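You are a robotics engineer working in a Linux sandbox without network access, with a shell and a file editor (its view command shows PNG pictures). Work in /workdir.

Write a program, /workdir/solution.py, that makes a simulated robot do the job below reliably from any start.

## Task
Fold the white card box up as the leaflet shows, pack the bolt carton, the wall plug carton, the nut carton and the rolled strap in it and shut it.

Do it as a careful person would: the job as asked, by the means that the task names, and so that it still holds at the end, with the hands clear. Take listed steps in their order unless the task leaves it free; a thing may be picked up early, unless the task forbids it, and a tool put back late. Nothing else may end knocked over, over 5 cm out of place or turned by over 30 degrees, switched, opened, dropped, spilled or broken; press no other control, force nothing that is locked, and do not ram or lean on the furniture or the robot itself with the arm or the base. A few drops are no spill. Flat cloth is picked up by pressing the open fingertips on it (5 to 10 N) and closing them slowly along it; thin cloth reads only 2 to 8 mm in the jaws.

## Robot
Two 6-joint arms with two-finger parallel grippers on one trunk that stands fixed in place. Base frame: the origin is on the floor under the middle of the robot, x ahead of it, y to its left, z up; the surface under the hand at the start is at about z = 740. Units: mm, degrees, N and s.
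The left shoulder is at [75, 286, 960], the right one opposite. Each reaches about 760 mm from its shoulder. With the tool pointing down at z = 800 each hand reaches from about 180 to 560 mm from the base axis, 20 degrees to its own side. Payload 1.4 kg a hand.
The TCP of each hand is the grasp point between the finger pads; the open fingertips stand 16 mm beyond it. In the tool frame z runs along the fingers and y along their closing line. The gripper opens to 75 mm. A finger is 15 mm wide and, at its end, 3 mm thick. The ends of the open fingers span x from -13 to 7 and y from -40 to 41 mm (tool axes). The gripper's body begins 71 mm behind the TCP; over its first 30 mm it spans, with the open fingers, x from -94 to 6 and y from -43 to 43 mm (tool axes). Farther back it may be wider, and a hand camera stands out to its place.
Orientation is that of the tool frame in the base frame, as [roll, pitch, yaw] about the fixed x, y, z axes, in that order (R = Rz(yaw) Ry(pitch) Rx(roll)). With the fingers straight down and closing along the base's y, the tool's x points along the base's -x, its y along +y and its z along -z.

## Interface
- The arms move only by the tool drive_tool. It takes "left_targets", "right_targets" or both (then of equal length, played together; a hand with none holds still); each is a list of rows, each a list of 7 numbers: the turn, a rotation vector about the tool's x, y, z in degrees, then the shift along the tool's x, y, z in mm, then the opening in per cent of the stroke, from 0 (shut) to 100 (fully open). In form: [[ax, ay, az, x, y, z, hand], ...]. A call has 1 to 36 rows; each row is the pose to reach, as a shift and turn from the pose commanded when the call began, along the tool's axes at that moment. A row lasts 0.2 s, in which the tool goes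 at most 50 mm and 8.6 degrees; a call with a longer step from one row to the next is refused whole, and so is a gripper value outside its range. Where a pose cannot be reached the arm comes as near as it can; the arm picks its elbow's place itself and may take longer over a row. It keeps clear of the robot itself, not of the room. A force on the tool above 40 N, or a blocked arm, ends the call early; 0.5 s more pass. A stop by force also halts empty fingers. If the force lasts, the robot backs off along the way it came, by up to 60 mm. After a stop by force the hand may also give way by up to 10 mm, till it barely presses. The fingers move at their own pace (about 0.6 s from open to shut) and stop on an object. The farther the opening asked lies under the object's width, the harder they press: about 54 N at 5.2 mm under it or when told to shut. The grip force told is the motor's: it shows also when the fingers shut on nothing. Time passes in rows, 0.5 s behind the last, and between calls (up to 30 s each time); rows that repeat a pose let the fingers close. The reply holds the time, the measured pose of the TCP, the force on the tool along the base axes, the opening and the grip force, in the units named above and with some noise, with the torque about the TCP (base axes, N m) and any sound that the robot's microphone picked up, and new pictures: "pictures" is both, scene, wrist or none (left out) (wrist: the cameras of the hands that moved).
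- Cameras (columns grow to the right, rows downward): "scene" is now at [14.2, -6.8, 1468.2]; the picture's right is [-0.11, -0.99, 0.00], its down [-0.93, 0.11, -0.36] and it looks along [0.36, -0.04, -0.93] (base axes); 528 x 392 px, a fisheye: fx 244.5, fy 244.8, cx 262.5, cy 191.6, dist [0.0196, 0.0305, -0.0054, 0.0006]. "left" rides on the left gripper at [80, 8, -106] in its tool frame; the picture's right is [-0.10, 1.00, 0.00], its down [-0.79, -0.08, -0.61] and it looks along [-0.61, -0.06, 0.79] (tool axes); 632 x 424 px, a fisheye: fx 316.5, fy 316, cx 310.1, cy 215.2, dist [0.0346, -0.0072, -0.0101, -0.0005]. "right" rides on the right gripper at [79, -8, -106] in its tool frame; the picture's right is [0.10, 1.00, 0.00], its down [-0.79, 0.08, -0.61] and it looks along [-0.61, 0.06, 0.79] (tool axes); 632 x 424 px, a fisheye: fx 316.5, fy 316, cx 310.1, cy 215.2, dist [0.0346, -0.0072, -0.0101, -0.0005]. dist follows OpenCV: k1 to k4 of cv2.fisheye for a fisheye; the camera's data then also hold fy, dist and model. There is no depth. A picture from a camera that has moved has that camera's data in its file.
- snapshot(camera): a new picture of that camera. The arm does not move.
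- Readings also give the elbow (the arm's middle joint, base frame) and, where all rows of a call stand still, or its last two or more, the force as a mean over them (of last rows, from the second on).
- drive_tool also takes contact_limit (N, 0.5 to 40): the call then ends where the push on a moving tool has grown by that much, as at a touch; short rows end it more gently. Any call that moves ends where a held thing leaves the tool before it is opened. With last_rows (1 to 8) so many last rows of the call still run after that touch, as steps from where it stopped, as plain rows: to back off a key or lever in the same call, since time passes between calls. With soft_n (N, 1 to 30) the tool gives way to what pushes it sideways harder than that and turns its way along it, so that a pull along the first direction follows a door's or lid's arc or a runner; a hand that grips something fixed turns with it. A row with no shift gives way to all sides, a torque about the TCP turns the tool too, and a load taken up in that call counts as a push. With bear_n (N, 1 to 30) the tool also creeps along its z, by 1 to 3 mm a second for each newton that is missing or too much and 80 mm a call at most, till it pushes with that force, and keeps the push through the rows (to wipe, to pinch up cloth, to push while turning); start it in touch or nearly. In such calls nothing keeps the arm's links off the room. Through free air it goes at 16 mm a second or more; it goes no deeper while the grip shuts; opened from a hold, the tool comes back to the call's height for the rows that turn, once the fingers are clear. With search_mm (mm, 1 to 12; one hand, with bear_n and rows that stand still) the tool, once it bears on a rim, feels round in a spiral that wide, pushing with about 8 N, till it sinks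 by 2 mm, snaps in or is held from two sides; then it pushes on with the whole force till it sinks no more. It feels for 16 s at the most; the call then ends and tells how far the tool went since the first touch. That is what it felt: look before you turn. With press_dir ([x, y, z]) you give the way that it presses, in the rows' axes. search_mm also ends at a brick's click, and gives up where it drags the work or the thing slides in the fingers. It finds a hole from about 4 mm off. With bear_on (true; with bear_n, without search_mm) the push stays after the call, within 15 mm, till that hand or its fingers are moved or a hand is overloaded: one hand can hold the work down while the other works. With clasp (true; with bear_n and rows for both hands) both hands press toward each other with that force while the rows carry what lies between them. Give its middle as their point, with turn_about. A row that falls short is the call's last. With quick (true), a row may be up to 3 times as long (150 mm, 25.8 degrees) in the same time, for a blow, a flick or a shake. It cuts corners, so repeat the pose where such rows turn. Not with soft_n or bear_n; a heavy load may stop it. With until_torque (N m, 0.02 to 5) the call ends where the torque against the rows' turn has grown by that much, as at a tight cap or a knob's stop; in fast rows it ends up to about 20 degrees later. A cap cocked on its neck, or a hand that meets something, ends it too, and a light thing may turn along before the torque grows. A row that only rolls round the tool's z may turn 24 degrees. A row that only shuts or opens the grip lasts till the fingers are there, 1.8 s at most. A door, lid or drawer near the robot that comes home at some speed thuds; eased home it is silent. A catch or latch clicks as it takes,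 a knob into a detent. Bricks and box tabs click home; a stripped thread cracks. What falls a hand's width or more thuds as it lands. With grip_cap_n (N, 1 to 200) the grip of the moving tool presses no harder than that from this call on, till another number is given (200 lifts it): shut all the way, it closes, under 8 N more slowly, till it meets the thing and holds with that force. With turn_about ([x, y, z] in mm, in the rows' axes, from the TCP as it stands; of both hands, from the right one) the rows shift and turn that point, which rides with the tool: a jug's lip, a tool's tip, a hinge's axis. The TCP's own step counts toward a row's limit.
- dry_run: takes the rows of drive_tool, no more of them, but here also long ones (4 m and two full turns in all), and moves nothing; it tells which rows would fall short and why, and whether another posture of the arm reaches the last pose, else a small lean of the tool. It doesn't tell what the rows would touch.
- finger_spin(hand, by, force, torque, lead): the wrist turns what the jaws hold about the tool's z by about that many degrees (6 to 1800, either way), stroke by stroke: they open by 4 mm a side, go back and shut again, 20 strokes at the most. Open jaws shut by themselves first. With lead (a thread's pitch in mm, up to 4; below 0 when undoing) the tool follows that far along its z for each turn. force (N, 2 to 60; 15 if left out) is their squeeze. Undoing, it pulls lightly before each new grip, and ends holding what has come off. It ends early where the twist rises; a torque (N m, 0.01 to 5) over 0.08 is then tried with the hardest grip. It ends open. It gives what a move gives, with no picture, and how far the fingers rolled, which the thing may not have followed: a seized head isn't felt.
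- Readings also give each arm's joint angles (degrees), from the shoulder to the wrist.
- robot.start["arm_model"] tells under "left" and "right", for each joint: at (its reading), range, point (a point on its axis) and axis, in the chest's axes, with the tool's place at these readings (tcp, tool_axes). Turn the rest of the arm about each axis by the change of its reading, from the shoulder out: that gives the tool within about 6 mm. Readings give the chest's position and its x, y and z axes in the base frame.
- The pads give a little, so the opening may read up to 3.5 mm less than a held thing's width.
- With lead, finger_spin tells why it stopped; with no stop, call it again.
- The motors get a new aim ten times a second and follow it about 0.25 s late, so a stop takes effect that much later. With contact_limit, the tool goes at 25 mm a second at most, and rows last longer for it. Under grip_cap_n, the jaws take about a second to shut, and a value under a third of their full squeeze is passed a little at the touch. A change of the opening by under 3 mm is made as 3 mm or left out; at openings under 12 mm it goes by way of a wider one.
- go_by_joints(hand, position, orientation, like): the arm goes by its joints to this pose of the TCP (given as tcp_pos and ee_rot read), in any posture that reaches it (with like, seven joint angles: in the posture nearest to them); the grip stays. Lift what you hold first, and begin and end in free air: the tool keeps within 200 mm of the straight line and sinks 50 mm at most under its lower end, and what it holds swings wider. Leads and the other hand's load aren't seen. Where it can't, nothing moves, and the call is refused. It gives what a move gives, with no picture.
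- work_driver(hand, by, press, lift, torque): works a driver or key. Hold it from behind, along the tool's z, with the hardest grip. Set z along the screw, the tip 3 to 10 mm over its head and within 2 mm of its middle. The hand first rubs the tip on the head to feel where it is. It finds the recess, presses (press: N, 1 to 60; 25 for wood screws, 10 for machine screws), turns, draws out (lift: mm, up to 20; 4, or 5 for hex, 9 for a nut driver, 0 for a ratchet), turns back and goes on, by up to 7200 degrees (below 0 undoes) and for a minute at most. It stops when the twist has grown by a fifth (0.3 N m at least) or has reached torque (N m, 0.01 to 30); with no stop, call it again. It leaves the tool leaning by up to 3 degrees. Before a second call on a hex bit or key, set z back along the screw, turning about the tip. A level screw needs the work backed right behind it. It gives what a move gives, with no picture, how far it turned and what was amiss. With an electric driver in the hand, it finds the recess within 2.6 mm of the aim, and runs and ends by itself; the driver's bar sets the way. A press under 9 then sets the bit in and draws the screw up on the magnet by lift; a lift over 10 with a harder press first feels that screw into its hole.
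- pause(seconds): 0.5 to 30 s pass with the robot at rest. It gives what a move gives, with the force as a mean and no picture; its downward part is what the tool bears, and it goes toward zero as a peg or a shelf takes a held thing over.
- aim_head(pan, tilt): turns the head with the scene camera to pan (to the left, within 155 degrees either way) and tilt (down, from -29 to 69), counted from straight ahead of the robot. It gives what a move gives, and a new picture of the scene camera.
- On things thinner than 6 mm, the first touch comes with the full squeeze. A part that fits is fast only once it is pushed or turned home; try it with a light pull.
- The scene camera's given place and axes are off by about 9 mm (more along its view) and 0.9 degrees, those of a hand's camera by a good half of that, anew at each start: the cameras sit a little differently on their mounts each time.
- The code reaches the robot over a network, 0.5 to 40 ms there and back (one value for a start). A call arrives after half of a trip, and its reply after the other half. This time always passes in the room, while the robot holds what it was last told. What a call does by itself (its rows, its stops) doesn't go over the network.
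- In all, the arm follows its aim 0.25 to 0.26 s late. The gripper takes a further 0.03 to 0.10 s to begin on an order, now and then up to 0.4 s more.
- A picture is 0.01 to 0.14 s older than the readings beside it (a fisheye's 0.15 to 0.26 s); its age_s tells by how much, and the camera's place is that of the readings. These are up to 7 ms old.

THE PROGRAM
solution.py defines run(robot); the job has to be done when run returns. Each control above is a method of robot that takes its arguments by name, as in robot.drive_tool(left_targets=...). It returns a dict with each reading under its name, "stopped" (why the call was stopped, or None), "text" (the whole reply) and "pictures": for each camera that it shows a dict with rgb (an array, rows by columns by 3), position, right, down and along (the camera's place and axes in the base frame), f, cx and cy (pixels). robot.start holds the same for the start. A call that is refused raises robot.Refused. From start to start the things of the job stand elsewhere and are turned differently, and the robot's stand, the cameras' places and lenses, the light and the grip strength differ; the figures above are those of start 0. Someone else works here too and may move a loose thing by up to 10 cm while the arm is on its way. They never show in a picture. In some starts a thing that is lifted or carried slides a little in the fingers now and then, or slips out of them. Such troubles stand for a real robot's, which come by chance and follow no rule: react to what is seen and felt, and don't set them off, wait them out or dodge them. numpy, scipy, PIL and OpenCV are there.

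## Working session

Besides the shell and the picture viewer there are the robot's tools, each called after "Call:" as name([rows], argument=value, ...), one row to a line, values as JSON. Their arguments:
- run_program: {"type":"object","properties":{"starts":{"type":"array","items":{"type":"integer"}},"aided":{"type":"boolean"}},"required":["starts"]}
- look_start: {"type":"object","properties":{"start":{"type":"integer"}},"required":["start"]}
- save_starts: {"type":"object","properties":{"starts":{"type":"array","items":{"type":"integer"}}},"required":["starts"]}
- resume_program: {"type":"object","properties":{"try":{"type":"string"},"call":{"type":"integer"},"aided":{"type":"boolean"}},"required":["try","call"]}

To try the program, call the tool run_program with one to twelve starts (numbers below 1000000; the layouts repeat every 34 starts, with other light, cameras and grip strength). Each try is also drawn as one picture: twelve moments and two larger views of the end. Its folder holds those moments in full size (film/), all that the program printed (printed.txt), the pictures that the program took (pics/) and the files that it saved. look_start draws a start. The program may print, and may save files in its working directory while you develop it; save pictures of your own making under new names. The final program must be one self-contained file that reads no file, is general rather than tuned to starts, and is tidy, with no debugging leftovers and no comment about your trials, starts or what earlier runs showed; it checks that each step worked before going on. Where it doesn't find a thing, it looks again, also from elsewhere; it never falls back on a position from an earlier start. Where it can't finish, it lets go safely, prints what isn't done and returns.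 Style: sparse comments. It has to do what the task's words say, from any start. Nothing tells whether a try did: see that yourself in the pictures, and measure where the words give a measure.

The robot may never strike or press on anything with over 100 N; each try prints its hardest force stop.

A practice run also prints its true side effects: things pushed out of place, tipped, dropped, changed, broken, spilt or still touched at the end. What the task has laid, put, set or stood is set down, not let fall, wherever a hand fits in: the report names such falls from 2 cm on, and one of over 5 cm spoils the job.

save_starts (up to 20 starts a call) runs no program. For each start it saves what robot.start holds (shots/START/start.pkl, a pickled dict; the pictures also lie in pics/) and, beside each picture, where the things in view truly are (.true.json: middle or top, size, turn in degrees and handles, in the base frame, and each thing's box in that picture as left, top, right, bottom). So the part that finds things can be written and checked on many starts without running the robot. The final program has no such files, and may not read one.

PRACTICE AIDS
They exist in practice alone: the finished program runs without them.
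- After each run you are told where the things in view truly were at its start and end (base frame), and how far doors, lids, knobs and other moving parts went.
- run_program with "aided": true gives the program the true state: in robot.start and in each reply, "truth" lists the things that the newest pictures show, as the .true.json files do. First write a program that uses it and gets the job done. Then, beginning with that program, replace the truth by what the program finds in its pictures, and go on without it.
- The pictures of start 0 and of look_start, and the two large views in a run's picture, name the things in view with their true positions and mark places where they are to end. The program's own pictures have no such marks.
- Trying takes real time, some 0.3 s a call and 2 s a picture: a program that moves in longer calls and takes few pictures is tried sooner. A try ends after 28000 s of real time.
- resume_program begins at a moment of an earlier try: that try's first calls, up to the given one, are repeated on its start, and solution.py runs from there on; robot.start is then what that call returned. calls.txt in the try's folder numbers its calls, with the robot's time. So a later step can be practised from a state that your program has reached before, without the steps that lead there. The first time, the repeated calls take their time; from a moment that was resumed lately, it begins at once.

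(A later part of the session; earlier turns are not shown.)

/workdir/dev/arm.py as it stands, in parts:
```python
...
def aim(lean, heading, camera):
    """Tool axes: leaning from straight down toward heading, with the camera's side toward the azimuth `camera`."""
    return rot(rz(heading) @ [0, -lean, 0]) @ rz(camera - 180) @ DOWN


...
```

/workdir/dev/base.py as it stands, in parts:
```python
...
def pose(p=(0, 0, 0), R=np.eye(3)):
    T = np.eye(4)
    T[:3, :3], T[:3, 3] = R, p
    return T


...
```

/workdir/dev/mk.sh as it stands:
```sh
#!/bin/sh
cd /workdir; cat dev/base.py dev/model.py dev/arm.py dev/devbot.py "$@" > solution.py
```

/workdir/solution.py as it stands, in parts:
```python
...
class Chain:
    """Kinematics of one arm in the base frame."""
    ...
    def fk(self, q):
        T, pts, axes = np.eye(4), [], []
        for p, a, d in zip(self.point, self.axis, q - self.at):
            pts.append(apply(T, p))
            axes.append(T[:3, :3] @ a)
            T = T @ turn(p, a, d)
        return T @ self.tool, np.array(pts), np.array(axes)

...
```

```bash
cd /workdir; cat dev/arm.py dev/devbot.py dev/fake.py
```

```text
class Failed(Exception):
    pass


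UP = np.array([0.0, 0.0, 1.0])
TIP = np.array([0.0, 0.0, 16.0])
STROKE = 75.0
SOFT = np.array([0.19, 0.19, 0.19, 2.3, 3.0, 5.7])  # give of the motors, degrees per N m
FLEX = np.array([0.1, 0.08, 0.05, 0.6, 0.6, 0.8])  # give beyond the motors, which no reading shows
DRAG = np.array([0.1, 0.38, 0.33, 0.5, 0.5, 0.4])  # lag from friction, degrees
PLAY = np.array([0.11, 0.08, 0.03, 0.1, 0.1, 0.12])


def aim(lean, heading, camera):
    """Tool axes: leaning from straight down toward heading, with the camera's side toward the azimuth `camera`."""
    return rot(rz(heading) @ [0, -lean, 0]) @ rz(camera - 180) @ DOWN


def place(p, R, point=TIP):
    """Tool pose that puts its `point` at p."""
    return pose(np.asarray(p, float) - R @ point, R)


class Arm:
    """One arm. Poses given to it are true ones; `zero` holds the errors of its joint readings."""

    def __init__(self, bot, h):
        self.bot, self.h = bot, h
        self.chain = Chain(bot.now, h)
        self.zero = np.zeros(6)
        self.opening = min(STROKE, bot.now[h + '_opening'])
        self.point = TIP
        self.resync()

    def resync(self):
        self.cmd, self.push, self.drag = read_pose(self.bot.now, self.h), np.zeros(3), np.zeros(6)
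        self.aimed = self.joints
        self.goal = self.tool

    @property
    def readings(self):
        return np.array(self.bot.now[self.h + '_joint angles'])[self.chain.k]

    def sag(self, q, push, point):
        """How far the joints lie from their readings, and the torque that the push takes."""
        T, pts, axes = self.chain.fk(q)
        weight = np.cross(axes, apply(T, [-20, 0, -110]) - pts)[:, 2] * -0.008
        torque = np.cross(axes, apply(T, point) - pts) @ push / 1000
        return self.zero + FLEX * (weight - torque) - PLAY * self.drag / DRAG, torque

    @property
    def joints(self):
        return self.readings + self.sag(self.readings, self.push, self.point)[0]

    @property
    def tool(self):
        return self.chain.fk(self.joints)[0] @ inv(self.chain.fk(self.readings)[0]) @ read_pose(self.bot.now, self.h)

    @property
    def force(self):
        return np.array(self.bot.now[self.h + '_wrist_force'])

    def solve(self, T):
        """Joint angles for a pose, or None."""
        x, y = T[:2, 3] - self.chain.point[0, :2]
        swing = np.degrees(np.arctan2(y, x)) * np.sign(self.chain.axis[0, 2])
        for roll in (0, 80, -80):
            q, miss = self.chain.ik(T, [swing, 40, 90, 40, 90, roll], 60)
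            if miss < 0.5:
                return q

    def rows(self, path, openings, forces, point, step):
        """Commands that lead through the poses, allowing for the joints' give and friction."""
        rows, q = [], self.aimed
        was = self.goal, self.opening, self.push
        worst, other = np.full(3, 999.), self.bot.other(self).beads()
        for now in zip(path, openings, forces):
            D = inv(was[0]) @ now[0]
            n = int(max(np.linalg.norm(D[:3, 3]) / step, np.linalg.norm(rotvec(D)) / 7)) + 1
            for t in np.arange(1, n + 1) / n:
                T, gap, F = blend(was[0], now[0], t), was[1] + t * (now[1] - was[1]), was[2] + t * (now[2] - was[2])
                before, (q, miss) = q, self.chain.ik(T, q)
                if miss > 2:
                    raise Failed(f'the {self.h} arm cannot reach {T[:3, 3].round()} {q}')
                worst = np.minimum(worst, [q[2], bead_gap(arm_beads(self.chain, q, gap), other), min((q - self.chain.lo).min(), (self.chain.hi - q).min())])
                self.drag = np.clip(self.drag + 4 * (q - before), -DRAG, DRAG)
                sag, torque = self.sag(q, F, point)
                rows.append((self.chain.fk(np.clip(q - sag + SOFT * torque + self.drag, self.chain.lo, self.chain.hi))[0], gap))
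            was = now
        self.aimed = q
        if (worst < [33, 20, 2]).any(): print('   LOW elbow, gap, limit', self.h, worst, q)
        return rows

    def move(self, path, opening=None, force=(0, 0, 0), point=TIP, step=35, still=0, **options):
        """Drives through the poses, leaning on the joints so as to push with `force` at `point` there."""
        path = path if isinstance(path, list) else [path]
        if np.ndim(opening) == 0 and opening is not None:
            self.opening = opening
        openings = np.broadcast_to(self.opening if opening is None else opening, len(path))
        forces = np.broadcast_to(np.asarray(force, float), (len(path), 3))
        rows = self.rows(path, openings, forces, point, step)
        rows += rows[-1:] * still
        self.goal, self.push, self.point = path[-1], forces[-1], point
        return self.send(rows, **options)

    def send(self, rows, carrying=False, **options):
        """Plays commanded poses. A stop lets both arms go slack, so the other one is set to work again."""
        while rows:
            part, last = [], self.cmd
            for G, gap in rows:
                D = inv(last) @ G
                n = int(max(np.linalg.norm(D[:3, 3]) / 48, np.linalg.norm(rotvec(D)) / 8.3)) + 1
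                part += [(blend(last, G, (i + 1) / n), gap) for i in range(n)]
                last = G
            part, rows = part[:36], part[36:]
            targets = [[*rotvec(E), *E[:3, 3], float(np.clip(100 * gap / STROKE, 0, 100))]
                       for G, gap in part for E in [inv(self.cmd) @ G]]
            reply = self.bot.call('drive_tool', **{self.h + '_targets': targets}, **options)
            self.cmd, self.opening = part[-1]
            if reply['stopped']:
                print('   STOP', self.h, reply['stopped'][:70])
                other = self.bot.other(self)
                held = other.cmd
                self.cmd, other.cmd = read_pose(reply, self.h), read_pose(reply, other.h)
                if other.push.any():
                    other.send([(held, other.opening)] * 2)
                row = re.search(r'row (\d+)', reply['stopped'])
                if carrying or 'held thing' not in reply['stopped'] or not row:
                    self.resync()
                    return False
                rows = part[int(row[1]) - 1:] + rows
        return True

    def grip(self, opening, still=3, **options):
        return self.move(self.goal, opening, self.push, self.point, still=still, **options)

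    def error(self):
        T = self.tool
        return np.r_[apply(self.goal, self.point) - apply(T, self.point), rotvec(self.goal @ inv(T))]

    def beads(self):
        return arm_beads(self.chain, self.joints, self.opening)


import pickle, os, copy
np.set_printoptions(suppress=True, linewidth=190, precision=1)
DQ = {'left': np.array([-0.06, -0.1, 0.12, 0.46, 0.74, -0.88]), 'right': np.array([0.3, -0.02, -0.09, -0.62, 1.02, -1.68])}
SHORT = {'left side': 'near side', 'right side': 'far side', 'left front ear': 'near front ear', 'right front ear': 'far front ear', 'left back ear': 'near back ear', 'right back ear': 'far back ear', 'front wall': 'wall', 'wall top': 'top', 'inner wall': 'inner', 'back wall': 'back', 'lid': 'lid', 'lid flap': 'flap', 'left lid wing': 'near wing', 'right lid wing': 'far wing'}
class Bot:
    def __init__(s, robot, start=0):
        s.robot = robot; s.n = 0; s.log = []
        s.now = dict(robot.start)
        s0 = pickle.load(open(f'/workdir/shots/{start}/start.pkl', 'rb'))
        s.now['arm_model'] = s0['arm_model']; s.now['chest position'] = s0['chest position']
        s.left, s.right = Arm(s, 'left'), Arm(s, 'right')
        s.ang = {}; s.B = np.eye(4); s.things = {}
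        for a in (s.left, s.right): a.zero = DQ[a.h]; a.resync()
    def resume(s, run, n):
        st = pickle.load(open(f'/workdir/runs/{run}/state.pkl', 'rb'))
        s.n = n; s.B, s.ang = st[n]['B'], st[n]['ang']; s.now.update(st[n]['now'])
        for a in (s.left, s.right): a.__dict__.update(st[n][a.h])
        s.states = {k: v for k, v in st.items() if k <= n}
    states = {}
    def keep(s):
        s.states[s.n] = dict(B=s.B, ang=dict(s.ang), now={k: v for k, v in s.now.items() if k not in ('pictures', 'truth')}, **{a.h: copy.deepcopy({k: v for k, v in a.__dict__.items() if k not in ('bot', 'chain')}) for a in (s.left, s.right)})
    def mark(s, name):
        s.keep(); print(f'== {name}: call {s.n}')
        pickle.dump(s.states, open('state.pkl', 'wb')); pickle.dump(s.log, open('log.pkl', 'wb'))
    def call(s, name, **k):
        r = getattr(s.robot, name)(**k); s.n += 1
        if name != 'snapshot':
            s.now = {k: v for k, v in s.now.items() if 'mean' not in k}
        s.now.update(r)
        for l in r['text'].split('\n'):
            if l and not l.startswith(('left', 'right', 'chest', 'head', 'clock', 'stopped', 'picture', 'scene', 'taken')): print('   TEXT', l[:100])
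        s.log.append(dict(n=s.n, name=name, args=k, now=dict(s.now, pictures=r.get('pictures') or {}), cmd={a.h: a.cmd for a in (s.left, s.right)}, aimed={a.h: a.aimed for a in (s.left, s.right)}, drag={a.h: a.drag for a in (s.left, s.right)}, push={a.h: a.push for a in (s.left, s.right)}))
        return r
    def look(s, say='', cams=('scene',)):
        new = {}; th = {}; old = s.__dict__.setdefault('shown', dict(s.ang))
        for c in cams:
            for t in s.call('snapshot', camera=c).get('truth', []):
                th[t['name']] = t
                if 'now' in t: new[SHORT.get(t['name'][15:], t['name'])] = t['now']
        s.ang.update(new); s.things.update(th); b = th.get('white card box')
        if b:
            yaw = b['yaw']
            ax = [t['axis'] for n, t in th.items() if n[15:] in ('front wall', 'back wall', 'lid', 'inner wall')]
            s.B = pose([*b['centre'][:2], 740], rz(yaw))
        ch = {k: v for k, v in new.items() if abs(v - old.get(k, 0)) > 1.5}
        print(f'  [{s.n}] look', say, b and ' '.join(f'{x:.0f}' for x in (*b['centre'], b['yaw'], b['tilt'])), ' '.join(f'{k if " " not in k else "".join(w[0] for w in k.split())}={v:.0f}' for k, v in ch.items())); old.update(ch)
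    def say(s, a, what=''):
        point = a.point; T = inv(s.B) @ a.tool
        print(f'  [{s.n}]', a.h[0], what, 'at', apply(T, point), 'want', apply(inv(s.B) @ a.goal, point), 'F', a.force, 'op', s.now[a.h + '_opening'], 'gap', round(bead_gap(s.left.beads(), s.right.beads())))
    def at(s, p, R, point=TIP): return s.B @ place(p, R, point)
    def other(s, a): return s.right if a is s.left else s.left
"""Kinematic stand-in for the robot, to check reach offline."""
import sys,pickle,os,numpy as np
sys.path.insert(0,'/workdir')
import solution as S
from scipy.spatial.transform import Rotation as Rot
class Fake:
    class Refused(Exception): pass
    def __init__(s,n=0):
        s.start=pickle.load(open(f'/workdir/shots/{n}/start.pkl','rb')); s.r=dict(s.start); s.r['text']=''; s.r['pictures']={}; s.r['stopped']=None
        s.ch={h:S.Chain(s.start,h) for h in S.HANDS}; s.q={h:s.ch[h].at for h in S.HANDS}; s.cmd={h:S.read_pose(s.r,h) for h in S.HANDS}
        s.r['truth']=[dict(name='white card box',centre=[400,245,741],yaw=0,tilt=0)]
    def drive_tool(s,**k):
        for h in S.HANDS:
            rows=k.get(h+'_targets')
            if not rows: continue
            assert len(rows)<=36,len(rows)
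            A=s.cmd[h]
            for w in rows:
                T=A@S.pose(w[3:6],S.rot(w[:3])); s.q[h],e=s.ch[h].ik(T,s.q[h])
            s.cmd[h]=T; s.r=dict(s.r)
            s.r[h+'_tcp_pos']=T[:3,3]; s.r[h+'_ee_rot']=Rot.from_matrix(T[:3,:3]).as_euler('xyz',degrees=True); s.r[h+'_joint angles']=np.insert(s.q[h],2,0)
        return s.r
    def __getattr__(s,n): return lambda **k:s.r
if __name__=='__main__':
    os.makedirs('/tmp/fk',exist_ok=True); os.chdir('/tmp/fk')
    F=Fake(); old=S.Bot.resume
    def res(b,run,n):
        old(b,run,n)
        for a in (b.left,b.right): F.cmd[a.h]=a.cmd; F.q[a.h]=a.readings
        F.r.update(b.now); F.r['pictures']={}
        F.r['truth']=[dict(name='white card box',centre=[*b.B[:2,3],741],yaw=np.degrees(np.arctan2(b.B[1,0],b.B[0,0])),tilt=0)]
    S.Bot.resume=res
    oldlook=S.Bot.look
    def look(b,say='',cams=()):
        import inspect
        f=inspect.stack()[1]; l=f.frame.f_locals
        if f.function in ('side_lift','side_over'): b.ang['near side' if l['s']<0 else 'far side']=24 if f.function=='side_lift' else 86
        if f.function=='ear': b.ang[l['name']]=88
        b.ang.update(getattr(S,'FAKE',{}).get(say,{}))
    S.Bot.look=look
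    if len(sys.argv)<2: S.Bot.say=lambda *a,**k:None
    S.run(F)
```

```bash
cd /workdir; cat dev/lib2.py dev/lib3.py dev/lib4.py dev/exp21.py
```

```text
def clearance(b, a, q, opening):
    balls = arm_beads(a.chain, q, opening)
    return np.array([min(card_gaps(balls, unfold(b.B, b.ang)).values()), bead_gap(balls, b.other(a).beads()),
                     (balls[:, 2] - balls[:, 3]).min() - 740])

def between(q0, q1, step=7):
    return list(np.linspace(q0, q1, int(np.abs(q1 - q0).max() / step) + 2)[1:])

def travel(b, a, T, opening):
    q0, q1 = a.aimed, a.solve(T)
    if q1 is None: raise Failed(f'{a.h} cannot reach {T[:3, 3]}')
    wide = max(opening, a.opening)
    need = np.minimum(np.minimum(clearance(b, a, q0, a.opening), clearance(b, a, q1, opening)) - 3, [12, 30, 10])
    best = None
    for height in (0, 45, 80, 120, 170, 230, 290):
        vias = [a.chain.ik(pose(UP * max(0, 740 + height - apply(G, TIP)[2])) @ G, q)[0] for G, q in ((a.goal, q0), (T, q1))]
        legs = between(q0, vias[0], 3), between(*vias), between(vias[1], q1, 3)
        gaps = [a.opening] * len(legs[0]) + list(np.linspace(a.opening, opening, len(legs[1]))) + [opening] * len(legs[2])
        qs = sum(legs, [])
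        short = min((clearance(b, a, q, g) - need).min() for q, g in zip(qs, gaps))
        if best is None or short > best[0]: best = short, qs, gaps, height
        if short >= 0: break
    if best[0] < 0: print('   TIGHT', a.h, best[0], best[3], need)
    a.move([a.chain.fk(q)[0] for q in best[1][:-1]] + [T], best[2], step=45, still=1)

def hold(b, a, p, R, opening=0, force=22, z=3):
    travel(b, a, b.at([*p, z + 15], R), opening)
    a.move([b.at([*p, z], R)] * 3, force=np.outer([0.1, 0.5, 1], -UP * force), step=8)
    b.say(a, 'hold')

def release(a, dz=20):
    a.move([a.goal, pose([0, 0, dz]) @ a.goal], point=a.point)

def drag(b, a, p, R, B1, force=14):
    hold(b, a, p, R, 75, force)
    T = B1 @ inv(b.B) @ a.goal
    d = unit(T[:3, 3] - a.goal[:3, 3]) * 0.4 * force
    a.move([a.goal, T], force=d - UP * force, step=14, still=1)
    a.move(T, force=-UP * force); release(a); b.B = B1

def radial(s, t): return np.array([s * np.cos(np.radians(t)), 0, np.sin(np.radians(t))])

def catch(b, a, edge, inward, R, P, push=12):
    """poses and forces that set the pad against a flat panel's edge and begin to lift it"""
    p0 = np.array([*(edge - 6 * inward)[:2], -4])
    travel(b, a, b.at([*p0[:2], 14], R, P), 75)
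    a.move(b.at(p0, R, P), step=9, point=P, still=1)
    zs = [-4, -4, -4, -3.2, -2.4, -1.6, -0.8, 0, 2, 4, 6]
    return [b.at([*edge[:2], z], R, P) for z in zs], [min(1, 0.5 + 0.5 * i) * push * b.B[:3, :3] @ inward for i in range(len(zs))]

def side_lift(b, a, s, V, R, push=12):
    out = np.array([s, 0, 0.]); hinge = np.array([s * 101.5, V, 1.5]); P = lowtip(R, 75); Rb = b.B[:3, :3]
    Ts, Fs = catch(b, a, hinge + 53 * out, -out, R, P, push)
    ts = np.arange(14, 51, 6.)
    def T(t, d=0): return b.at(hinge + 53 * radial(s, t) - 4 * UP + d, R, P)
    def F(t): return Rb @ (-push * np.clip((85 - t) / 75, 0, 1) * radial(s, 0.5 * t) + 2 * radial(s, t + 90))
    a.move(Ts + [T(t) for t in ts], force=Fs + [F(t) for t in ts], step=8, point=P, still=2); b.look('', (a.h,))
    a.move([T(t, out * (50 - t) / 3) for t in (40, 28)], point=P, still=1); b.look('rest', (a.h,))

def side_over(b, a, s, V, R, t0, t1=150):
    out = np.array([s, 0, 0.]); hinge = np.array([s * 101.5, V, 1.5])
    Rb = b.B[:3, :3]; sg = np.sign(R[:, 1] @ out)
    def op(t): return np.interp(t, [70, 120], [75, 25])
    def P(t): return np.array([0, sg * op(t) / 2, 16])
    edge = hinge + 53 * radial(s, t0); h = min(16, edge[2] - 1)
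    def tip(t):
        w = np.clip((t - 65) / 20, 0, 1)
        return (hinge + 53 * radial(s, t) + R[:, 2] * h / -R[2, 2]) * (1 - w) + w * (hinge + 37 * radial(s, t) + 1.5 * radial(s, t - 90))
    def T(t, d=0): return b.at(tip(t) + d, R, P(t))
    def F(t): return Rb @ (-3 * np.clip((80 - t) / 55, 0, 1) * radial(s, 0.5 * t) + np.interp(t, [t0, 50, 135, 150], [0, 3, 3, 6]) * radial(s, t + 90))
    travel(b, a, T(t0, 9 * out + (h + 8) * UP), 75)
    ts = np.r_[np.linspace(t0, 136, int((136 - t0) / 7) + 2), np.linspace(138, t1, 7)]
    a.move([T(t0, 9 * out)] + [T(t) for t in ts], [75] + [op(t) for t in ts], force=[F(t0) * 0] + [F(t) for t in ts], step=9, point=P(t1), still=2)
    b.say(a, f'{t1}'); b.call('pause', seconds=5); b.look('', (a.h,))
    ts = (120, 100, 80, 74)
    a.move([T(t) for t in ts], [op(t) for t in ts], still=1); b.look('rest', (a.h,))
    a.move(pose(45 * UP) @ a.goal)

def side(b, a, s):
    name = 'near side' if s < 0 else 'far side'; R = aim(8, 0 if s < 0 else 180, 90)
    for attempt in range(4):
        t0 = b.ang.get(name, 0)
        if t0 > 70: return
        if t0 < 14: side_lift(b, a, s, 5 + 5 * s, R)
        else: side_over(b, a, s, 5 + 5 * s, R, t0)

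def ear(b, a, s, t, top=150, wait=8):
    end = 'near' if s < 0 else 'far'; name = f"{end} {'front' if t < 0 else 'back'} ear"
    x, z = np.array([0, s * t, 0.]), np.array([-s, 0, 0.])
    G = place([s * 134, t * (106 if s < 0 else 118), 1.5], np.array([x, np.cross(z, x), z]).T)
    def T(side, angle, up=0): return unfold(b.B, {end + ' side': side, name: angle})[name] @ G @ pose([0, 0, -up])
    s0, t0 = (b.ang[end + ' side'] + 87) / 2, b.ang.get(name, 0)
    travel(b, a, T(s0, t0, 32), 36)
    a.move(T(s0, t0), still=1); a.grip(0)
    a.move([pose(-1.5 * UP) @ T(86, x) for x in np.linspace(t0, top, 29)], still=2); b.call('pause', seconds=wait)
    a.move([T(s0, x) for x in np.linspace(top, 88, 10)]); a.grip(30)
    a.move(T(s0, 88, 35), still=1); b.look('rest', (a.h,))

def front_point(wall, curl, r):
    """Point on the outer face of the front panels, r along them from the floor's crease."""
    name = 'wall' if r < 53 else 'inner'
    return apply(unfold(np.eye(4), {'wall': wall, 'top': curl / 2, 'inner': curl / 2})[name], [0, -76.6 - r, 0])

def front_lift(b, a, U=-20, lean=16, push=10, rise=77):
    R = aim(lean, 90, 180); P = lowtip(R, 75); Rb = b.B[:3, :3]; inward = np.array([0, 1., 0])
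    Ts, Fs = catch(b, a, np.array([U, -187.5, 0]), inward, R, P, push)
    def at(h): return np.array([U, -187.5 + 1.25 * (111 - np.sqrt(111 ** 2 - h ** 2)), h])
    hs = np.arange(14, rise + 1, 7.)
    a.move(Ts + [b.at(at(h), R, P) for h in hs], force=Fs + [Rb @ (inward * push * (1 - 0.6 * h / rise) + UP * 1.5 * h / rise) for h in hs], step=9, point=P, still=5)
    b.look('up', (a.h,))
    a.move([b.at(at(0.7 * rise) - 8 * inward, R, P), b.at(at(0.5 * rise) - 25 * inward, R, P)], point=P, still=1); b.look('lifted', (a.h,))

def lowtip(R, opening):
    P = np.array([0, opening / 2, 16.])
    Q = P * [1, -1, 1]
    return P if (R @ P)[2] < (R @ Q)[2] else Q

def front_pose(wall, top, inner): return unfold(np.eye(4), dict(wall=wall, top=top, inner=inner))['inner']

def front_crease(b, a, U=-20, tilt=45, bend=92):
    G = place([U, -187.5 + 18, 1.5], rx(90) @ aim(tilt, 0, 180))
    R = (front_pose(42, 5, 5) @ G)[:3, :3]; P = lowtip(R, 36); slope = rx(-52) @ [0, 1, 0]
    w0 = b.ang['wall']
    def edge(w, c): return apply(front_pose(w, c / 2, c / 2), [U, -187.5, 0])
    p0 = edge(w0, 0) + 18 * slope
    travel(b, a, b.at(p0 + [0, -30, 25], R, P), 36)
    a.move([b.at(p0 + [0, -14, 0], R, P)] + [b.at(edge(w, 10 * (w - w0) / (42 - w0)) + 18 * slope, R, P) for w in np.linspace(w0, 42, 5)], point=P, step=12)
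    b.look('under', (a.h,))
    a.move([b.B @ front_pose(42, 5, 5) @ G @ pose([0, np.sign(P[1]) * -(g - 3) / 2, 0]) for g in (24, 12, 3, 3)], [24, 12, 3, 0], still=2); b.say(a, 'pinched'); b.look('', (a.h,))
    a.move([b.B @ front_pose(np.interp(t, [0, 0.6], [42, 4]), 5, 5 + t * (bend - 5)) @ G for t in np.linspace(0, 1, 14)], still=2)
    b.call('pause', seconds=3); b.say(a, 'bent'); b.look('bent', (a.h,))
    T = b.B @ front_pose(15, 0, 0.62 * bend) @ G
    a.move(T, still=1); a.grip(30); a.move(T @ pose([0, 0, -35])); b.look('creased', (a.h,))

def roll_plan(b, U, tilt, w0, t0, i0, end_lean=2):
    """poses, openings, forces"""
    plan = []
    def add(A, lean, gap, corner, push, down):
        R = rx(lean) @ aim(tilt * np.clip((52 - lean) / 35, 0, 1) * (gap > 0), 0, 180)
        P = np.array([5 * np.clip((52 - lean) / 10, 0, 1) * (gap > 0), gap / 2 + corner, 16])
        plan.append((b.at(A + [U, 0, 0], R, P), gap, b.B[:3, :3] @ [0, push, -down]))
    for wall in np.linspace(w0, 86, 11):
        lean = np.interp(wall, [30, 70], [46, 52]); f = np.interp(wall, [w0, 45], [1, 3.5])
        A = front_point(wall, 0, 52.9) + 9 * rx(-max(wall, 104 - lean)) @ [0, 1, 0]
        add(A, lean, 0, 3, f * np.sin(np.radians(wall)) + 1, -f * np.cos(np.radians(wall)))
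    add(front_point(85, 0, 52) , 52, 8, 3, 2, 0)
    #      wall, top, inner, r, push, down
    keys = np.array([(84, t0, i0, 0, 2, 0), (82, t0 + 3, i0 + 12, 20, 2, 1), (82, 8, i0 + 22, 38, 2, 2), (82, 13, 88, 39, 2, 3), (86, 22, 112, 39, 2, 4), (90, 55, 105, 39, 2, 3), (90, 90, 90, 39, 1, 1)], float)
    for j, (k0, k1) in enumerate(zip(keys, keys[1:])):
        n = int(max(np.abs(k1 - k0)[:3].max(), (k1 - k0)[:3].sum(), (k1 - k0)[3] * 1.3) / 7) + 1
        for t in np.arange(j > 0, n + 1) / n:
            wall, top, inner, r, push, down = k0 + t * (k1 - k0)
            A = apply(front_pose(wall, top, inner), [0, -136.3 - r, 0]); B = front_point(wall, 0, 42)
            lean = np.clip(np.degrees(np.arctan2(*(A - B)[:0:-1])), end_lean, 52); y = rx(lean) @ [0, 1, 0]
            corner = np.interp(wall + top + inner + lean, [170, 190], [3, 0])
            gap = (A - (B if lean > end_lean + 0.1 else front_point(wall, 0, 52.9))) @ y - corner
            add(A, lean, gap, corner, push, down)
    return plan

def play(a, plan, **k):
    Ts, gaps, Fs = zip(*plan)
    a.move(list(Ts), list(gaps), force=list(Fs), step=14, **k)

def roll(b, Rt, talk=True):
    plan = roll_plan(b, -15, 42, b.ang['wall'], b.ang['top'], b.ang['inner'])
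    T0 = plan[0][0]
    travel(b, Rt, pose(b.B[:3, :3] @ [0, -40, 12]) @ T0, 0); Rt.move(pose(b.B[:3, :3] @ [0, -12, 0]) @ T0)
    cuts = [0, 11, 17] + list(range(21, len(plan), 4)) + [len(plan)] if talk else [0, len(plan)]
    for i, j in zip(cuts, cuts[1:]):
        play(Rt, plan[i:j], still=1)
        T = inv(b.B) @ Rt.tool; g = b.now['right_opening']; G = inv(b.B) @ Rt.goal
        print(j, 'tip', apply(T, [0, g / 2, 16])[1:], apply(G, [0, Rt.opening / 2, 16])[1:], 'F', Rt.force[1:], 'op', g, round(Rt.opening), b.now['right_grasp_force'])
        b.look('', ('right',))

def outer(wall, top, inner, r):
    """Point on the inner panel's outer face, r from its crease."""
    return apply(front_pose(wall, top, inner), [0, -136.3 - r, 0])

def top_lift(b, a, U=-20, lean=16, push=12, opening=32):
    R = aim(lean, 90, 180); P = lowtip(R, opening); Rb = b.B[:3, :3]; inward = np.array([0, 1., 0])
    edge = np.array([U, -187.5, 0]); p0 = np.array([U, -193.5, -4])
    travel(b, a, b.at([*p0[:2], 14], R, P), opening)
    a.move(b.at(p0, R, P), step=9, point=P, still=1)
    zs = [-4, -4, -4, -3.2, -2.4, -1.6, -0.8, 0, 2, 4, 6]
    Ts = [b.at([*edge[:2], z], R, P) for z in zs]; Fs = [min(1, 0.5 + 0.5 * i) * push * Rb @ inward for i in range(len(zs))]
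    def rad(t): return rx(-t) @ [0, -1, 0]
    def T(t, d=0): return b.at([U, -129.6, 1.5] + 58 * rad(t) - 4 * UP + d, R, P)
    def F(t): return Rb @ (-push * np.clip((85 - t) / 75, 0, 1) * rad(0.5 * t) + 2 * rad(t + 90))
    ts = np.arange(14, 57, 6.)
    a.move(Ts + [T(t) for t in ts], force=Fs + [F(t) for t in ts], step=8, point=P, still=2); b.look('', (a.h,))
    a.move([T(t, -inward * (56 - t) / 3) for t in (44, 30)], point=P, still=1); b.look('rest', (a.h,))

def sweep(b, a, U, edge, slope, ts, depth=10, back=25):
    """Closed fingers carry a panel's edge along; slope is the panel's own."""
    plan = []
    for t in ts:
        lean = np.interp(slope(t), [30, 70], [46, 52]); f = np.interp(t - ts[0], [0, 25], [1, 3.5])
        A = edge(t) + depth * rx(-max(slope(t), 104 - lean)) @ [0, 1, 0]
        plan.append((b.at(A + [U, 0, 0], rx(lean) @ aim(0, 0, 180), [0, 3, 16]), 0, b.B[:3, :3] @ (f * rx(-t) @ UP + [0, 1, 0])))
    T0 = plan[0][0]
    travel(b, a, pose(b.B[:3, :3] @ [0, -back, 12]) @ T0, 0); a.move(pose(b.B[:3, :3] @ [0, -12, 0]) @ T0)
    return plan

def roll_plan(b, U, tilt, w0, t0, i0, end_lean=2):
    plan = []
    def add(A, lean, gap, corner, push, down):
        R = rx(lean) @ aim(tilt * np.clip((52 - lean) / 35, 0, 1) * (gap > 0), 0, 180)
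        P = np.array([5 * np.clip((52 - lean) / 10, 0, 1) * (gap > 0), gap / 2 + corner, 16])
        plan.append((b.at(A + [U, 0, 0], R, P), gap, b.B[:3, :3] @ [0, push, -down]))
    for wall in np.linspace(w0, 86, 11):
        lean = np.interp(wall, [30, 70], [48, 52]); f = np.interp(wall, [w0, 45], [1, 3.5])
        A, d = front_point(wall, 0, 52.9), rx(-max(wall, 104 - lean)) @ [0, 1, 0]
        A = A + d * min(9, (A[2] - 2.5) / -d[2], 3 + (wall - w0) / 7 + w0 / 3)
        add(A, lean, 0, 3, f * np.sin(np.radians(wall)) + 2, -f * np.cos(np.radians(wall)) * (wall > w0))
    add(front_point(85, 0, 52) , 52, 8, 3, 2, 0)
    #      wall, top, inner, r, push, down
    keys = np.array([(84, t0, i0, -4, 2, 0), (82, t0 + 9, i0 + 3, 14, 2, 1), (82, t0 + 16, i0 + 6, 32, 2, 2), (82, 85, 16, 35, 2, 3), (86, 88, 46, 36, 2, 4), (90, 82, 78, 37, 2, 3), (90, 88, 92, 37, 1, 1)], float)
    for j, (k0, k1) in enumerate(zip(keys, keys[1:])):
        n = int(max(np.abs(k1 - k0)[:3].max(), (k1 - k0)[:3].sum(), (k1 - k0)[3] * 1.3) / 7) + 1
        for t in np.arange(j > 0, n + 1) / n:
            wall, top, inner, r, push, down = k0 + t * (k1 - k0)
            A = apply(front_pose(wall, top, inner), [0, -136.3 - r, 0]); B = front_point(wall, 0, 42)
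            lean = np.clip(np.degrees(np.arctan2(*(A - B)[:0:-1])), end_lean, 52); y = rx(lean) @ [0, 1, 0]
            corner = np.interp(wall + top + inner + lean, [170, 190], [3, 0])
            gap = (A - (B if lean > end_lean + 0.1 else front_point(wall, 0, 52.9))) @ y - corner
            add(A, lean, gap, corner, push, down)
    return plan

def tilt_up(b, a, top=75, side=28):
    G = place([0, -73.3, 30], aim(side, 0, 180))
    travel(b, a, b.B @ G @ pose([0, 0, -50]), 32)
    a.move(b.B @ G, still=1); a.grip(5)
    def T(t): return b.B @ turn(np.array([0, 76.6, 1.5]), [-1, 0, 0], t) @ G
    a.move([T(t) for t in np.linspace(0, top, 16)], force=-2 * UP, still=2); b.call('pause', seconds=3); b.look('tilted', (a.h,)) if 0 else None
    a.move([T(t) for t in np.linspace(top, 0, 16)], still=2); a.grip(30)
    a.move(a.goal @ pose([0, 0, -55]), still=1); b.look('back up', ('scene', a.h))

def wall_grip(b, a, U=-55, side=42):
    G = place([U, -73.3, 27], aim(side, 0, 180))
    travel(b, a, b.B @ pose([0, 0, 45]) @ G, 32)
    a.move(b.B @ G, still=1); a.grip(4); b.say(a, 'grip')
    return G

def slide(b, a, G, B1, down=3):
    a.move([blend(b.B, B1, t) @ G for t in np.linspace(0, 1, 14)], force=-down * UP, still=2); b.B = B1

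def wing(b, a, s, top=148):
    name = 'near wing' if s < 0 else 'far wing'
    tilt = 6
    out = np.array([s, 0, 0.]); z = np.array([0, -1., 0]) * np.cos(np.radians(tilt)) - out * np.sin(np.radians(tilt))
    y = -unit(np.cross(z, out)); G = place([s * 134, 235, 1.5], np.array([np.cross(y, z), y, z]).T)
    e0, t0 = b.ang['back'], b.ang.get(name, 0)
    def T(e, t, up=0): return unfold(b.B, {**b.ang, 'back': e, name: t})[name] @ G @ pose([0, 0, -up])
    travel(b, a, T(e0, t0, 40), 36); b.look('before', (a.h,))
    a.move(T(e0, t0), still=1); a.grip(0); b.look('pinched', (a.h,))
    a.move([T(e0, t) for t in np.linspace(t0, top, 29)], still=2); b.call('pause', seconds=4); b.look('bent', (a.h,)); b.say(a)
    a.move([T(e0, t) for t in np.linspace(top, 88, 10)]); a.grip(30)
    a.move(T(e0, 88, 45), still=1); b.look('rest ' + name, (a.h,))

def flap(b, a, top=112, tilt=8):
    z = np.array([np.sin(np.radians(tilt)), -np.cos(np.radians(tilt)), 0]); y = np.array([0, 0, -1.])
    G = place([0, 297, 1.5], np.array([np.cross(y, z), y, z]).T)
    e0, t0 = b.ang['back'], b.ang.get('flap', 0)
    def T(t, up=0): return unfold(b.B, {**b.ang, 'flap': t, 'back': np.interp(t, [40, 110], [e0, 32]), 'lid': np.interp(t, [40, 110], [b.ang['lid'], 10])})['flap'] @ G @ pose([0, 0, -up])
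    travel(b, a, T(t0, 40), 36); a.move(T(t0), still=1); a.grip(0)
    a.move([T(t) for t in np.linspace(t0, top, 22)], still=2); b.call('pause', seconds=3)
    a.move([T(t) for t in np.linspace(top, 0.56 * top, 9)]); a.grip(30)
    a.move(T(0.56 * top, 45), still=1); b.look('rest flap', (a.h,))

def touching(poses, name, point, R, opening=0):
    """Tool pose with the tips at a panel's point, backed off its outer face until the hand just touches it."""
    hand, out = hand_beads(opening), -poses[name][:3, 2]
    p = apply(poses[name], point) + 70 * out
    for _ in range(12):
        T = place(p, R)
        p = p - out * card_gaps(np.c_[apply(T, hand[:, :3]), hand[:, 3]], {name: poses[name]})[name]
    return place(p, R)

def lid_up(b, a, holder, G, tilt=20, crease=52):
    def tipped(t): return b.B @ turn(np.array([0, -78, 0.]), [1, 0, 0], t) @ G
    def T(back, lid):
        e = back + lid; heading = np.interp(e, [40, 130], [-30, -75])
        R = b.B[:3, :3] @ aim(np.interp(e, [40, 130], [56, 40]), heading, heading + 270)
        return touching(unfold(b.B, dict(back=back, lid=lid, flap=2)), 'flap', [-10, 318 - 26, 0], R)
    holder.move([tipped(t) for t in np.linspace(0, tilt, 6)], still=1)
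    T0 = T(20, 6)
    travel(b, a, pose(b.B[:3, :3] @ [-15, 55, 0]) @ T0, 0); a.move(T0, still=1); b.look('under', (a.h,))
    holder.move([tipped(t) for t in np.linspace(tilt, 0, 6)], force=-3 * UP, still=1); b.look('down', (a.h,))
    states = [(t, 9) for t in np.linspace(20, 90, 12)] + [(90, t) for t in np.linspace(14, crease, 8)]
    a.move([T(*s) for s in states], step=20, still=2); b.call('pause', seconds=4); b.look('bent', (a.h,))
    a.move([T(*s) for s in ((85, 46), (75, 40), (65, 32), (55, 25), (44, 16), (36, 12))], still=1); b.look('back up', (a.h,))
FAKE = {'back up': {'back': 46, 'lid': 22}, 'rest near wing': {'near wing': 86}, 'rest far wing': {'far wing': 86}, 'rest flap': dict(flap=62)}
def run(robot):
    b = Bot(robot); L, Rt = b.left, b.right
    b.resume('045_start0', 180)
    travel(b, L, pose([330, 480, 940], aim(30, -40, 220)), 0)
    G = wall_grip(b, Rt, -65, 46)
    lid_up(b, L, Rt, G); b.mark('back')
    travel(b, L, pose([250, 450, 1060], aim(20, -30, 230)), 36)
    slide(b, Rt, G, pose([420, 235, 740], rz(60))); b.look('turned', ('scene', 'right')); b.mark('turned')
    wing(b, L, -1); b.mark('near')
    wing(b, L, 1); b.mark('far')
    L.move(pose(20 * UP) @ L.goal @ pose([0, 0, -30]))
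    slide(b, Rt, G, pose([410, 235, 740], rz(15))); b.look('turned', ('scene', 'right')); b.mark('back again')
    flap(b, L); b.mark('flap')
```

```bash
cd /workdir; ls runs/045_start0 runs/045_start0/film runs/046_start0; cat dev/show.py dev/lg.py; cat start0/pics/000_scene.json | head -c 600; ls *.png pics 2>/dev/null
```

```text
runs/045_start0:
calls.txt
film
film.png
log.pkl
pics
printed.txt
solution.py
state.pkl

runs/045_start0/film:
00_267s.png
01_267s.png
02_267s.png
03_285s.png
04_285s.png
05_285s.png
06_285s.png
07_285s.png
08_285s.png
09_297s.png
10_297s.png
11_297s.png

runs/046_start0:
calls.txt
film
film.png
log.pkl
pics
printed.txt
solution.py
state.pkl
"""show.py RUN scale n1 n2 ... : pictures of a try by call number (a-b for ranges)"""
import sys,glob,cv2,pickle,numpy as np
run=sorted(glob.glob(f'/workdir/runs/{sys.argv[1]}*'))[0]
sc=float(sys.argv[2]); L=pickle.load(open(run+'/log.pkl','rb'))
ims=[]
for a in sys.argv[3:]:
  only=a[-1] if a[-1] in 'lrs' else ''
  r=[int(x) for x in a.rstrip('lrs').split('-')]
  for l in L:
    if r[0]<=l['n']<=r[-1]:
      for c,p in l['now']['pictures'].items():
        if only and c[0]!=only: continue
        im=p['rgb'][...,::-1]
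        im=im[::-1,::-1] if c!='scene' else cv2.resize(im[30:206,110:374],(632,424),interpolation=cv2.INTER_CUBIC)
        im=cv2.resize(np.ascontiguousarray(im),None,fx=sc,fy=sc,interpolation=cv2.INTER_AREA); cv2.putText(im,f"{l['n']} {c}",(3,14),0,0.5,(0,0,255),1); ims.append(im)
w=max(1,int(1600/ims[0].shape[1])); w=min(w,len(ims))
while len(ims)%w: ims.append(ims[0]*0)
cv2.imwrite('/workdir/pics/m.png',np.vstack([np.hstack(ims[i:i+w]) for i in range(0,len(ims),w)]))
"""lg.py RUN a b : joints, forces by call"""
import sys,glob,pickle,numpy as np
np.set_printoptions(suppress=True,linewidth=190,precision=1)
run=sorted(glob.glob(f'/workdir/runs/{sys.argv[1]}*'))[0]
for l in pickle.load(open(run+'/log.pkl','rb')):
    if int(sys.argv[2])<=l['n']<=int(sys.argv[3]) and l['name']=='drive_tool':
        for h in ('left','right'):
            if h+'_targets' in l['args']:
                q=np.delete(l['now'][h+'_joint angles'],2)
                print(l['n'],h[0],len(l['args'][h+'_targets']),'t',l['now']['clock'],'q',q,'aim-q',l['aimed'][h]-q,'F',l['now'][h+'_wrist_force'],'M',l['now'][h+'_wrist_torque'],l['now'][h+'_opening'],l['now'][h+'_grasp_force'])
                if len(sys.argv)>4: print(l['now']['text'][:int(sys.argv[4])])
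{"position": [14.2, -6.8, 1468.2], "right": [-0.1128, -0.9936, 0.0], "down": [-0.9261, 0.1051, -0.3624], "along": [0.36, -0.0409, -0.932], "f": 244.5, "cx": 262.5, "cy": 191.6, "fy": 244.8, "dist": [0.0196, 0.0305, -0.0054, 0.0006], "model": "fisheye", "age_s": 0.215}pics:
m.png
```

View /workdir/start0/pics/000_scene.png

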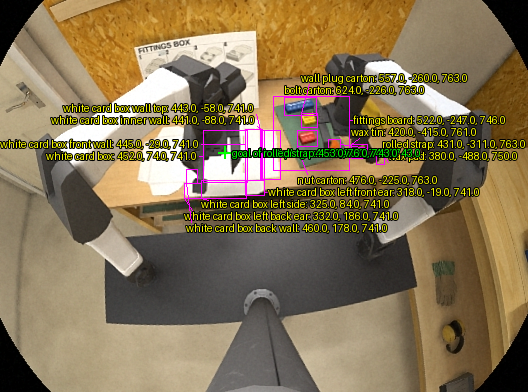

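```bash
cd /workdir; python3 - <<'E'
import re
s=open('dev/lib4.py').read()
s=s.replace("heading = np.interp(e, [40, 130], [-30, -75])","heading = np.interp(e, [40, 130], [-30, -88])").replace("np.interp(e, [40, 130], [56, 40])","np.interp(e, [40, 130], [56, 48])").replace("'flap', [-10, 318 - 26, 0]","'flap', [np.interp(e, [60, 130], [-10, 15]), 318 - 26, 0]")
open('dev/lib4.py','w').write(s)
s=open('dev/exp21.py').read()
s=s.replace("pose([250, 450, 1060], aim(20, -30, 230))","pose([300, 430, 1030], aim(20, -60, 200))")
open('dev/exp21.py','w').write(s)
E
dev/mk.sh dev/lib2.py dev/lib3.py dev/lib4.py dev/exp21.py; python3 dev/fake.py
```

```text
== back: call 191Traceback (most recent call last):
  File "/workdir/dev/fake.py", line 42, in <module>
    S.run(F)
    ~~~~~^^^
  File "/workdir/solution.py", line 728, in run
    travel(b, L, pose([300, 430, 1030], aim(20, -60, 200)), 36)
    ~~~~~~^^^^^^^^^^^^^^^^^^^^^^^^^^^^^^^^^^^^^^^^^^^^^^^^^^^^^
  File "/workdir/solution.py", line 440, in travel
    if q1 is None: raise Failed(f'{a.h} cannot reach {T[:3, 3]}')
                   ^^^^^^^^^^^^^^^^^^^^^^^^^^^^^^^^^^^^^^^^^^^^^^
solution.Failed: left cannot reach [ 300.  430. 1030.]
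```

```bash
cd /workdir; python3 - <<'E'
s=open('dev/exp21.py').read()
s=s.replace("pose([300, 430, 1030], aim(20, -60, 200))","L.chain.fk(np.array([-30, 15, 100, 60, 90, 0.]))[0]")
open('dev/exp21.py','w').write(s)
E
dev/mk.sh dev/lib2.py dev/lib3.py dev/lib4.py dev/exp21.py; python3 dev/fake.py; python3 - <<'E'
import sys; sys.path.insert(0,'/workdir')
import solution as S, pickle, numpy as np
st=pickle.load(open('/workdir/shots/0/start.pkl','rb'))
c=S.Chain(st,'left'); print(c.lo,c.hi); print(c.fk(np.array([-30, 15, 100, 60, 90, 0.]))[0])
E
```

```text
== back: call 191
== turned: call 193
== near: call 202
== far: call 210
== back again: call 212
== flap: call 220
[-148.  -88.    2.  -88.    2. -118.] [173. 118. 175.  88. 178. 118.]
[[ -0.9  -0.5   0.1 331. ]
 [ -0.5   0.9   0.  456.4]
 [ -0.1  -0.   -1.  922.7]
 [  0.    0.    0.    1. ]]
```

Call:
resume_program(try="045_start0", call=180, aided=true)

```text
start 0: the program crashed; ended at 337 s after 19 calls; force stops 0; side effects: none; picture: runs/047_start0/film.png
truly, at the start (base frame, mm): white card box middle [452.0, 74.0, 741.0], turned -4.0 degrees; bolt carton middle [624.0, -226.0, 763.0], turned -79.0 degrees; white card box inside top [453.0, 76.0, 743.0], turned -4.0 degrees; wall plug carton middle [557.0, -260.0, 763.0], turned -79.0 degrees; nut carton middle [476.0, -225.0, 763.0], turned -79.0 degrees; rolled strap middle [431.0, -311.0, 763.0], turned -79.0 degrees; white card box left side middle [325.0, 84.0, 741.0], turned to 0.0 degrees (shut 90.0, open 0.0); white card box left front ear middle [318.0, -19.0, 741.0], turned to -0.0 degrees (shut 90.0, open 0.0); white card box left back ear middle [332.0, 186.0, 741.0], turned to 0.0 degrees (shut 90.0, open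 0.0); wax tin middle [420.0, -415.0, 761.0], turned -90.0 degrees; white card box inner wall middle [441.0, -88.0, 741.0], turned to -0.0 degrees (shut 90.0, open 0.0); fittings board middle [522.0, -247.0, 746.0], turned -79.0 degrees; white card box wall top middle [443.0, -58.0, 741.0], turned to -0.0 degrees (shut 90.0, open 0.0); white card box front wall middle [445.0, -29.0, 741.0], turned to -0.0 degrees (shut 90.0, open 0.0); wax pad middle [380.0, -488.0, 750.0], turned -90.0 degrees; white card box back wall middle [460.0, 178.0, 741.0], turned to -0.0 degrees (shut 90.0, open 0.0)
truly, at the end (base frame, mm): white card box middle [399.0, 247.0, 741.0], turned -1.0 degrees; bolt carton middle [624.0, -226.0, 763.0], turned -79.0 degrees; white card box inside top [399.0, 248.0, 743.0], turned -1.0 degrees; white card box wall top middle [397.0, 173.0, 795.0], turned to 89.1 degrees (shut 90.0, open 0.0); white card box front wall middle [397.0, 170.0, 768.0], turned to 89.5 degrees (shut 90.0, open 0.0); white card box inner wall middle [397.0, 177.0, 769.0], turned to 90.2 degrees (shut 90.0, open 0.0); white card box right side middle [500.0, 245.0, 768.0], turned to 89.2 degrees (shut 90.0, open 0.0); white card box left lid wing middle [285.0, 453.0, 742.0], turned to 0.0 degrees (shut 90.0, open 0.0); white card box lid middle [402.0, 448.0, 742.0], turned to -0.1 degrees (shut 90.0, open 0.0); white card box left side middle [297.0, 248.0, 768.0], turned to 89.2 degrees (shut 90.0, open 0.0); white card box left back ear middle [327.0, 322.0, 768.0], turned to 87.9 degrees (shut 90.0, open 0.0); white card box right back ear middle [472.0, 320.0, 768.0], turned to 88.0 degrees (shut 90.0, open 0.0); white card box lid flap middle [403.0, 541.0,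 742.0], turned to 0.1 degrees (shut 90.0, open 0.0); white card box back wall middle [400.0, 350.0, 742.0], turned to 0.1 degrees (shut 90.0, open 0.0); white card box right lid wing middle [519.0, 449.0, 742.0], turned to 0.1 degrees (shut 90.0, open 0.0); fittings box leaflet middle [728.0, 136.0, 883.0], turned -92.0 degrees
truly, parts that move: white card box left side turns from 90 (shut) to 0 (open) degrees: 0 at the start, 0 to 89.2 on the way, 89.2 at the end; white card box left front ear turns from 90 (shut) to 0 (open) degrees: -0 at the start, -0 to 89.6 on the way, 89.6 at the end; white card box left back ear turns from 90 (shut) to 0 (open) degrees: 0 at the start, 0 to 87.9 on the way, 87.9 at the end; white card box inner wall turns from 90 (shut) to 0 (open) degrees: -0 at the start, -0 to 90.2 on the way, 90.2 at the end; white card box wall top turns from 90 (shut) to 0 (open) degrees: -0 at the start, -0 to 89.1 on the way, 89.1 at the end; white card box front wall turns from 90 (shut) to 0 (open) degrees: -0 at the start, -0 to 89.5 on the way, 89.5 at the end; white card box back wall turns from 90 (shut) to 0 (open) degrees: -0 at the start, -0 to 0.1 on the way, 0.1 at the end; white card box right side turns from 90 (shut) to 0 (open) degrees: 89.2 at the start, 89.2 to 89.2 on the way, 89.2 at the end
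  [184] r grip at [-64.6 -72.1  73.3] want [-65.  -73.3  27. ] F [-0.5 -2.2  1.3] op 3.6 gap 115
  [188] look under 399 247 741 -1 0 
  [190] look down 399 247 741 -1 0 
  [193] look bent 399 247 741 -1 0 
  [195] look back up 399 247 741 -1 0 
== back: call 195
  [199] look turned 399 247 741 -1 0 
== turned: call 199
Traceback (most recent call last):
  File "solution.py", line 730, in run
    wing(b, L, -1); b.mark('near')
    ~~~~^^^^^^^^^^
  File "solution.py", line 683, in wing
    travel(b, a, T(e0, t0, 40), 36); b.look('before', (a.h,))
    ~~~~~~^^^^^^^^^^^^^^^^^^^^^^^^^
  File "solution.py", line 440, in travel
    if q1 is None: raise Failed(f'{a.h} cannot reach {T[:3, 3]}')
                   ^^^^^^^^^^^^^^^^^^^^^^^^^^^^^^^^^^^^^^^^^^^^^^
<run_path>.Failed: left cannot reach [264.2 540.1 741.6]
```

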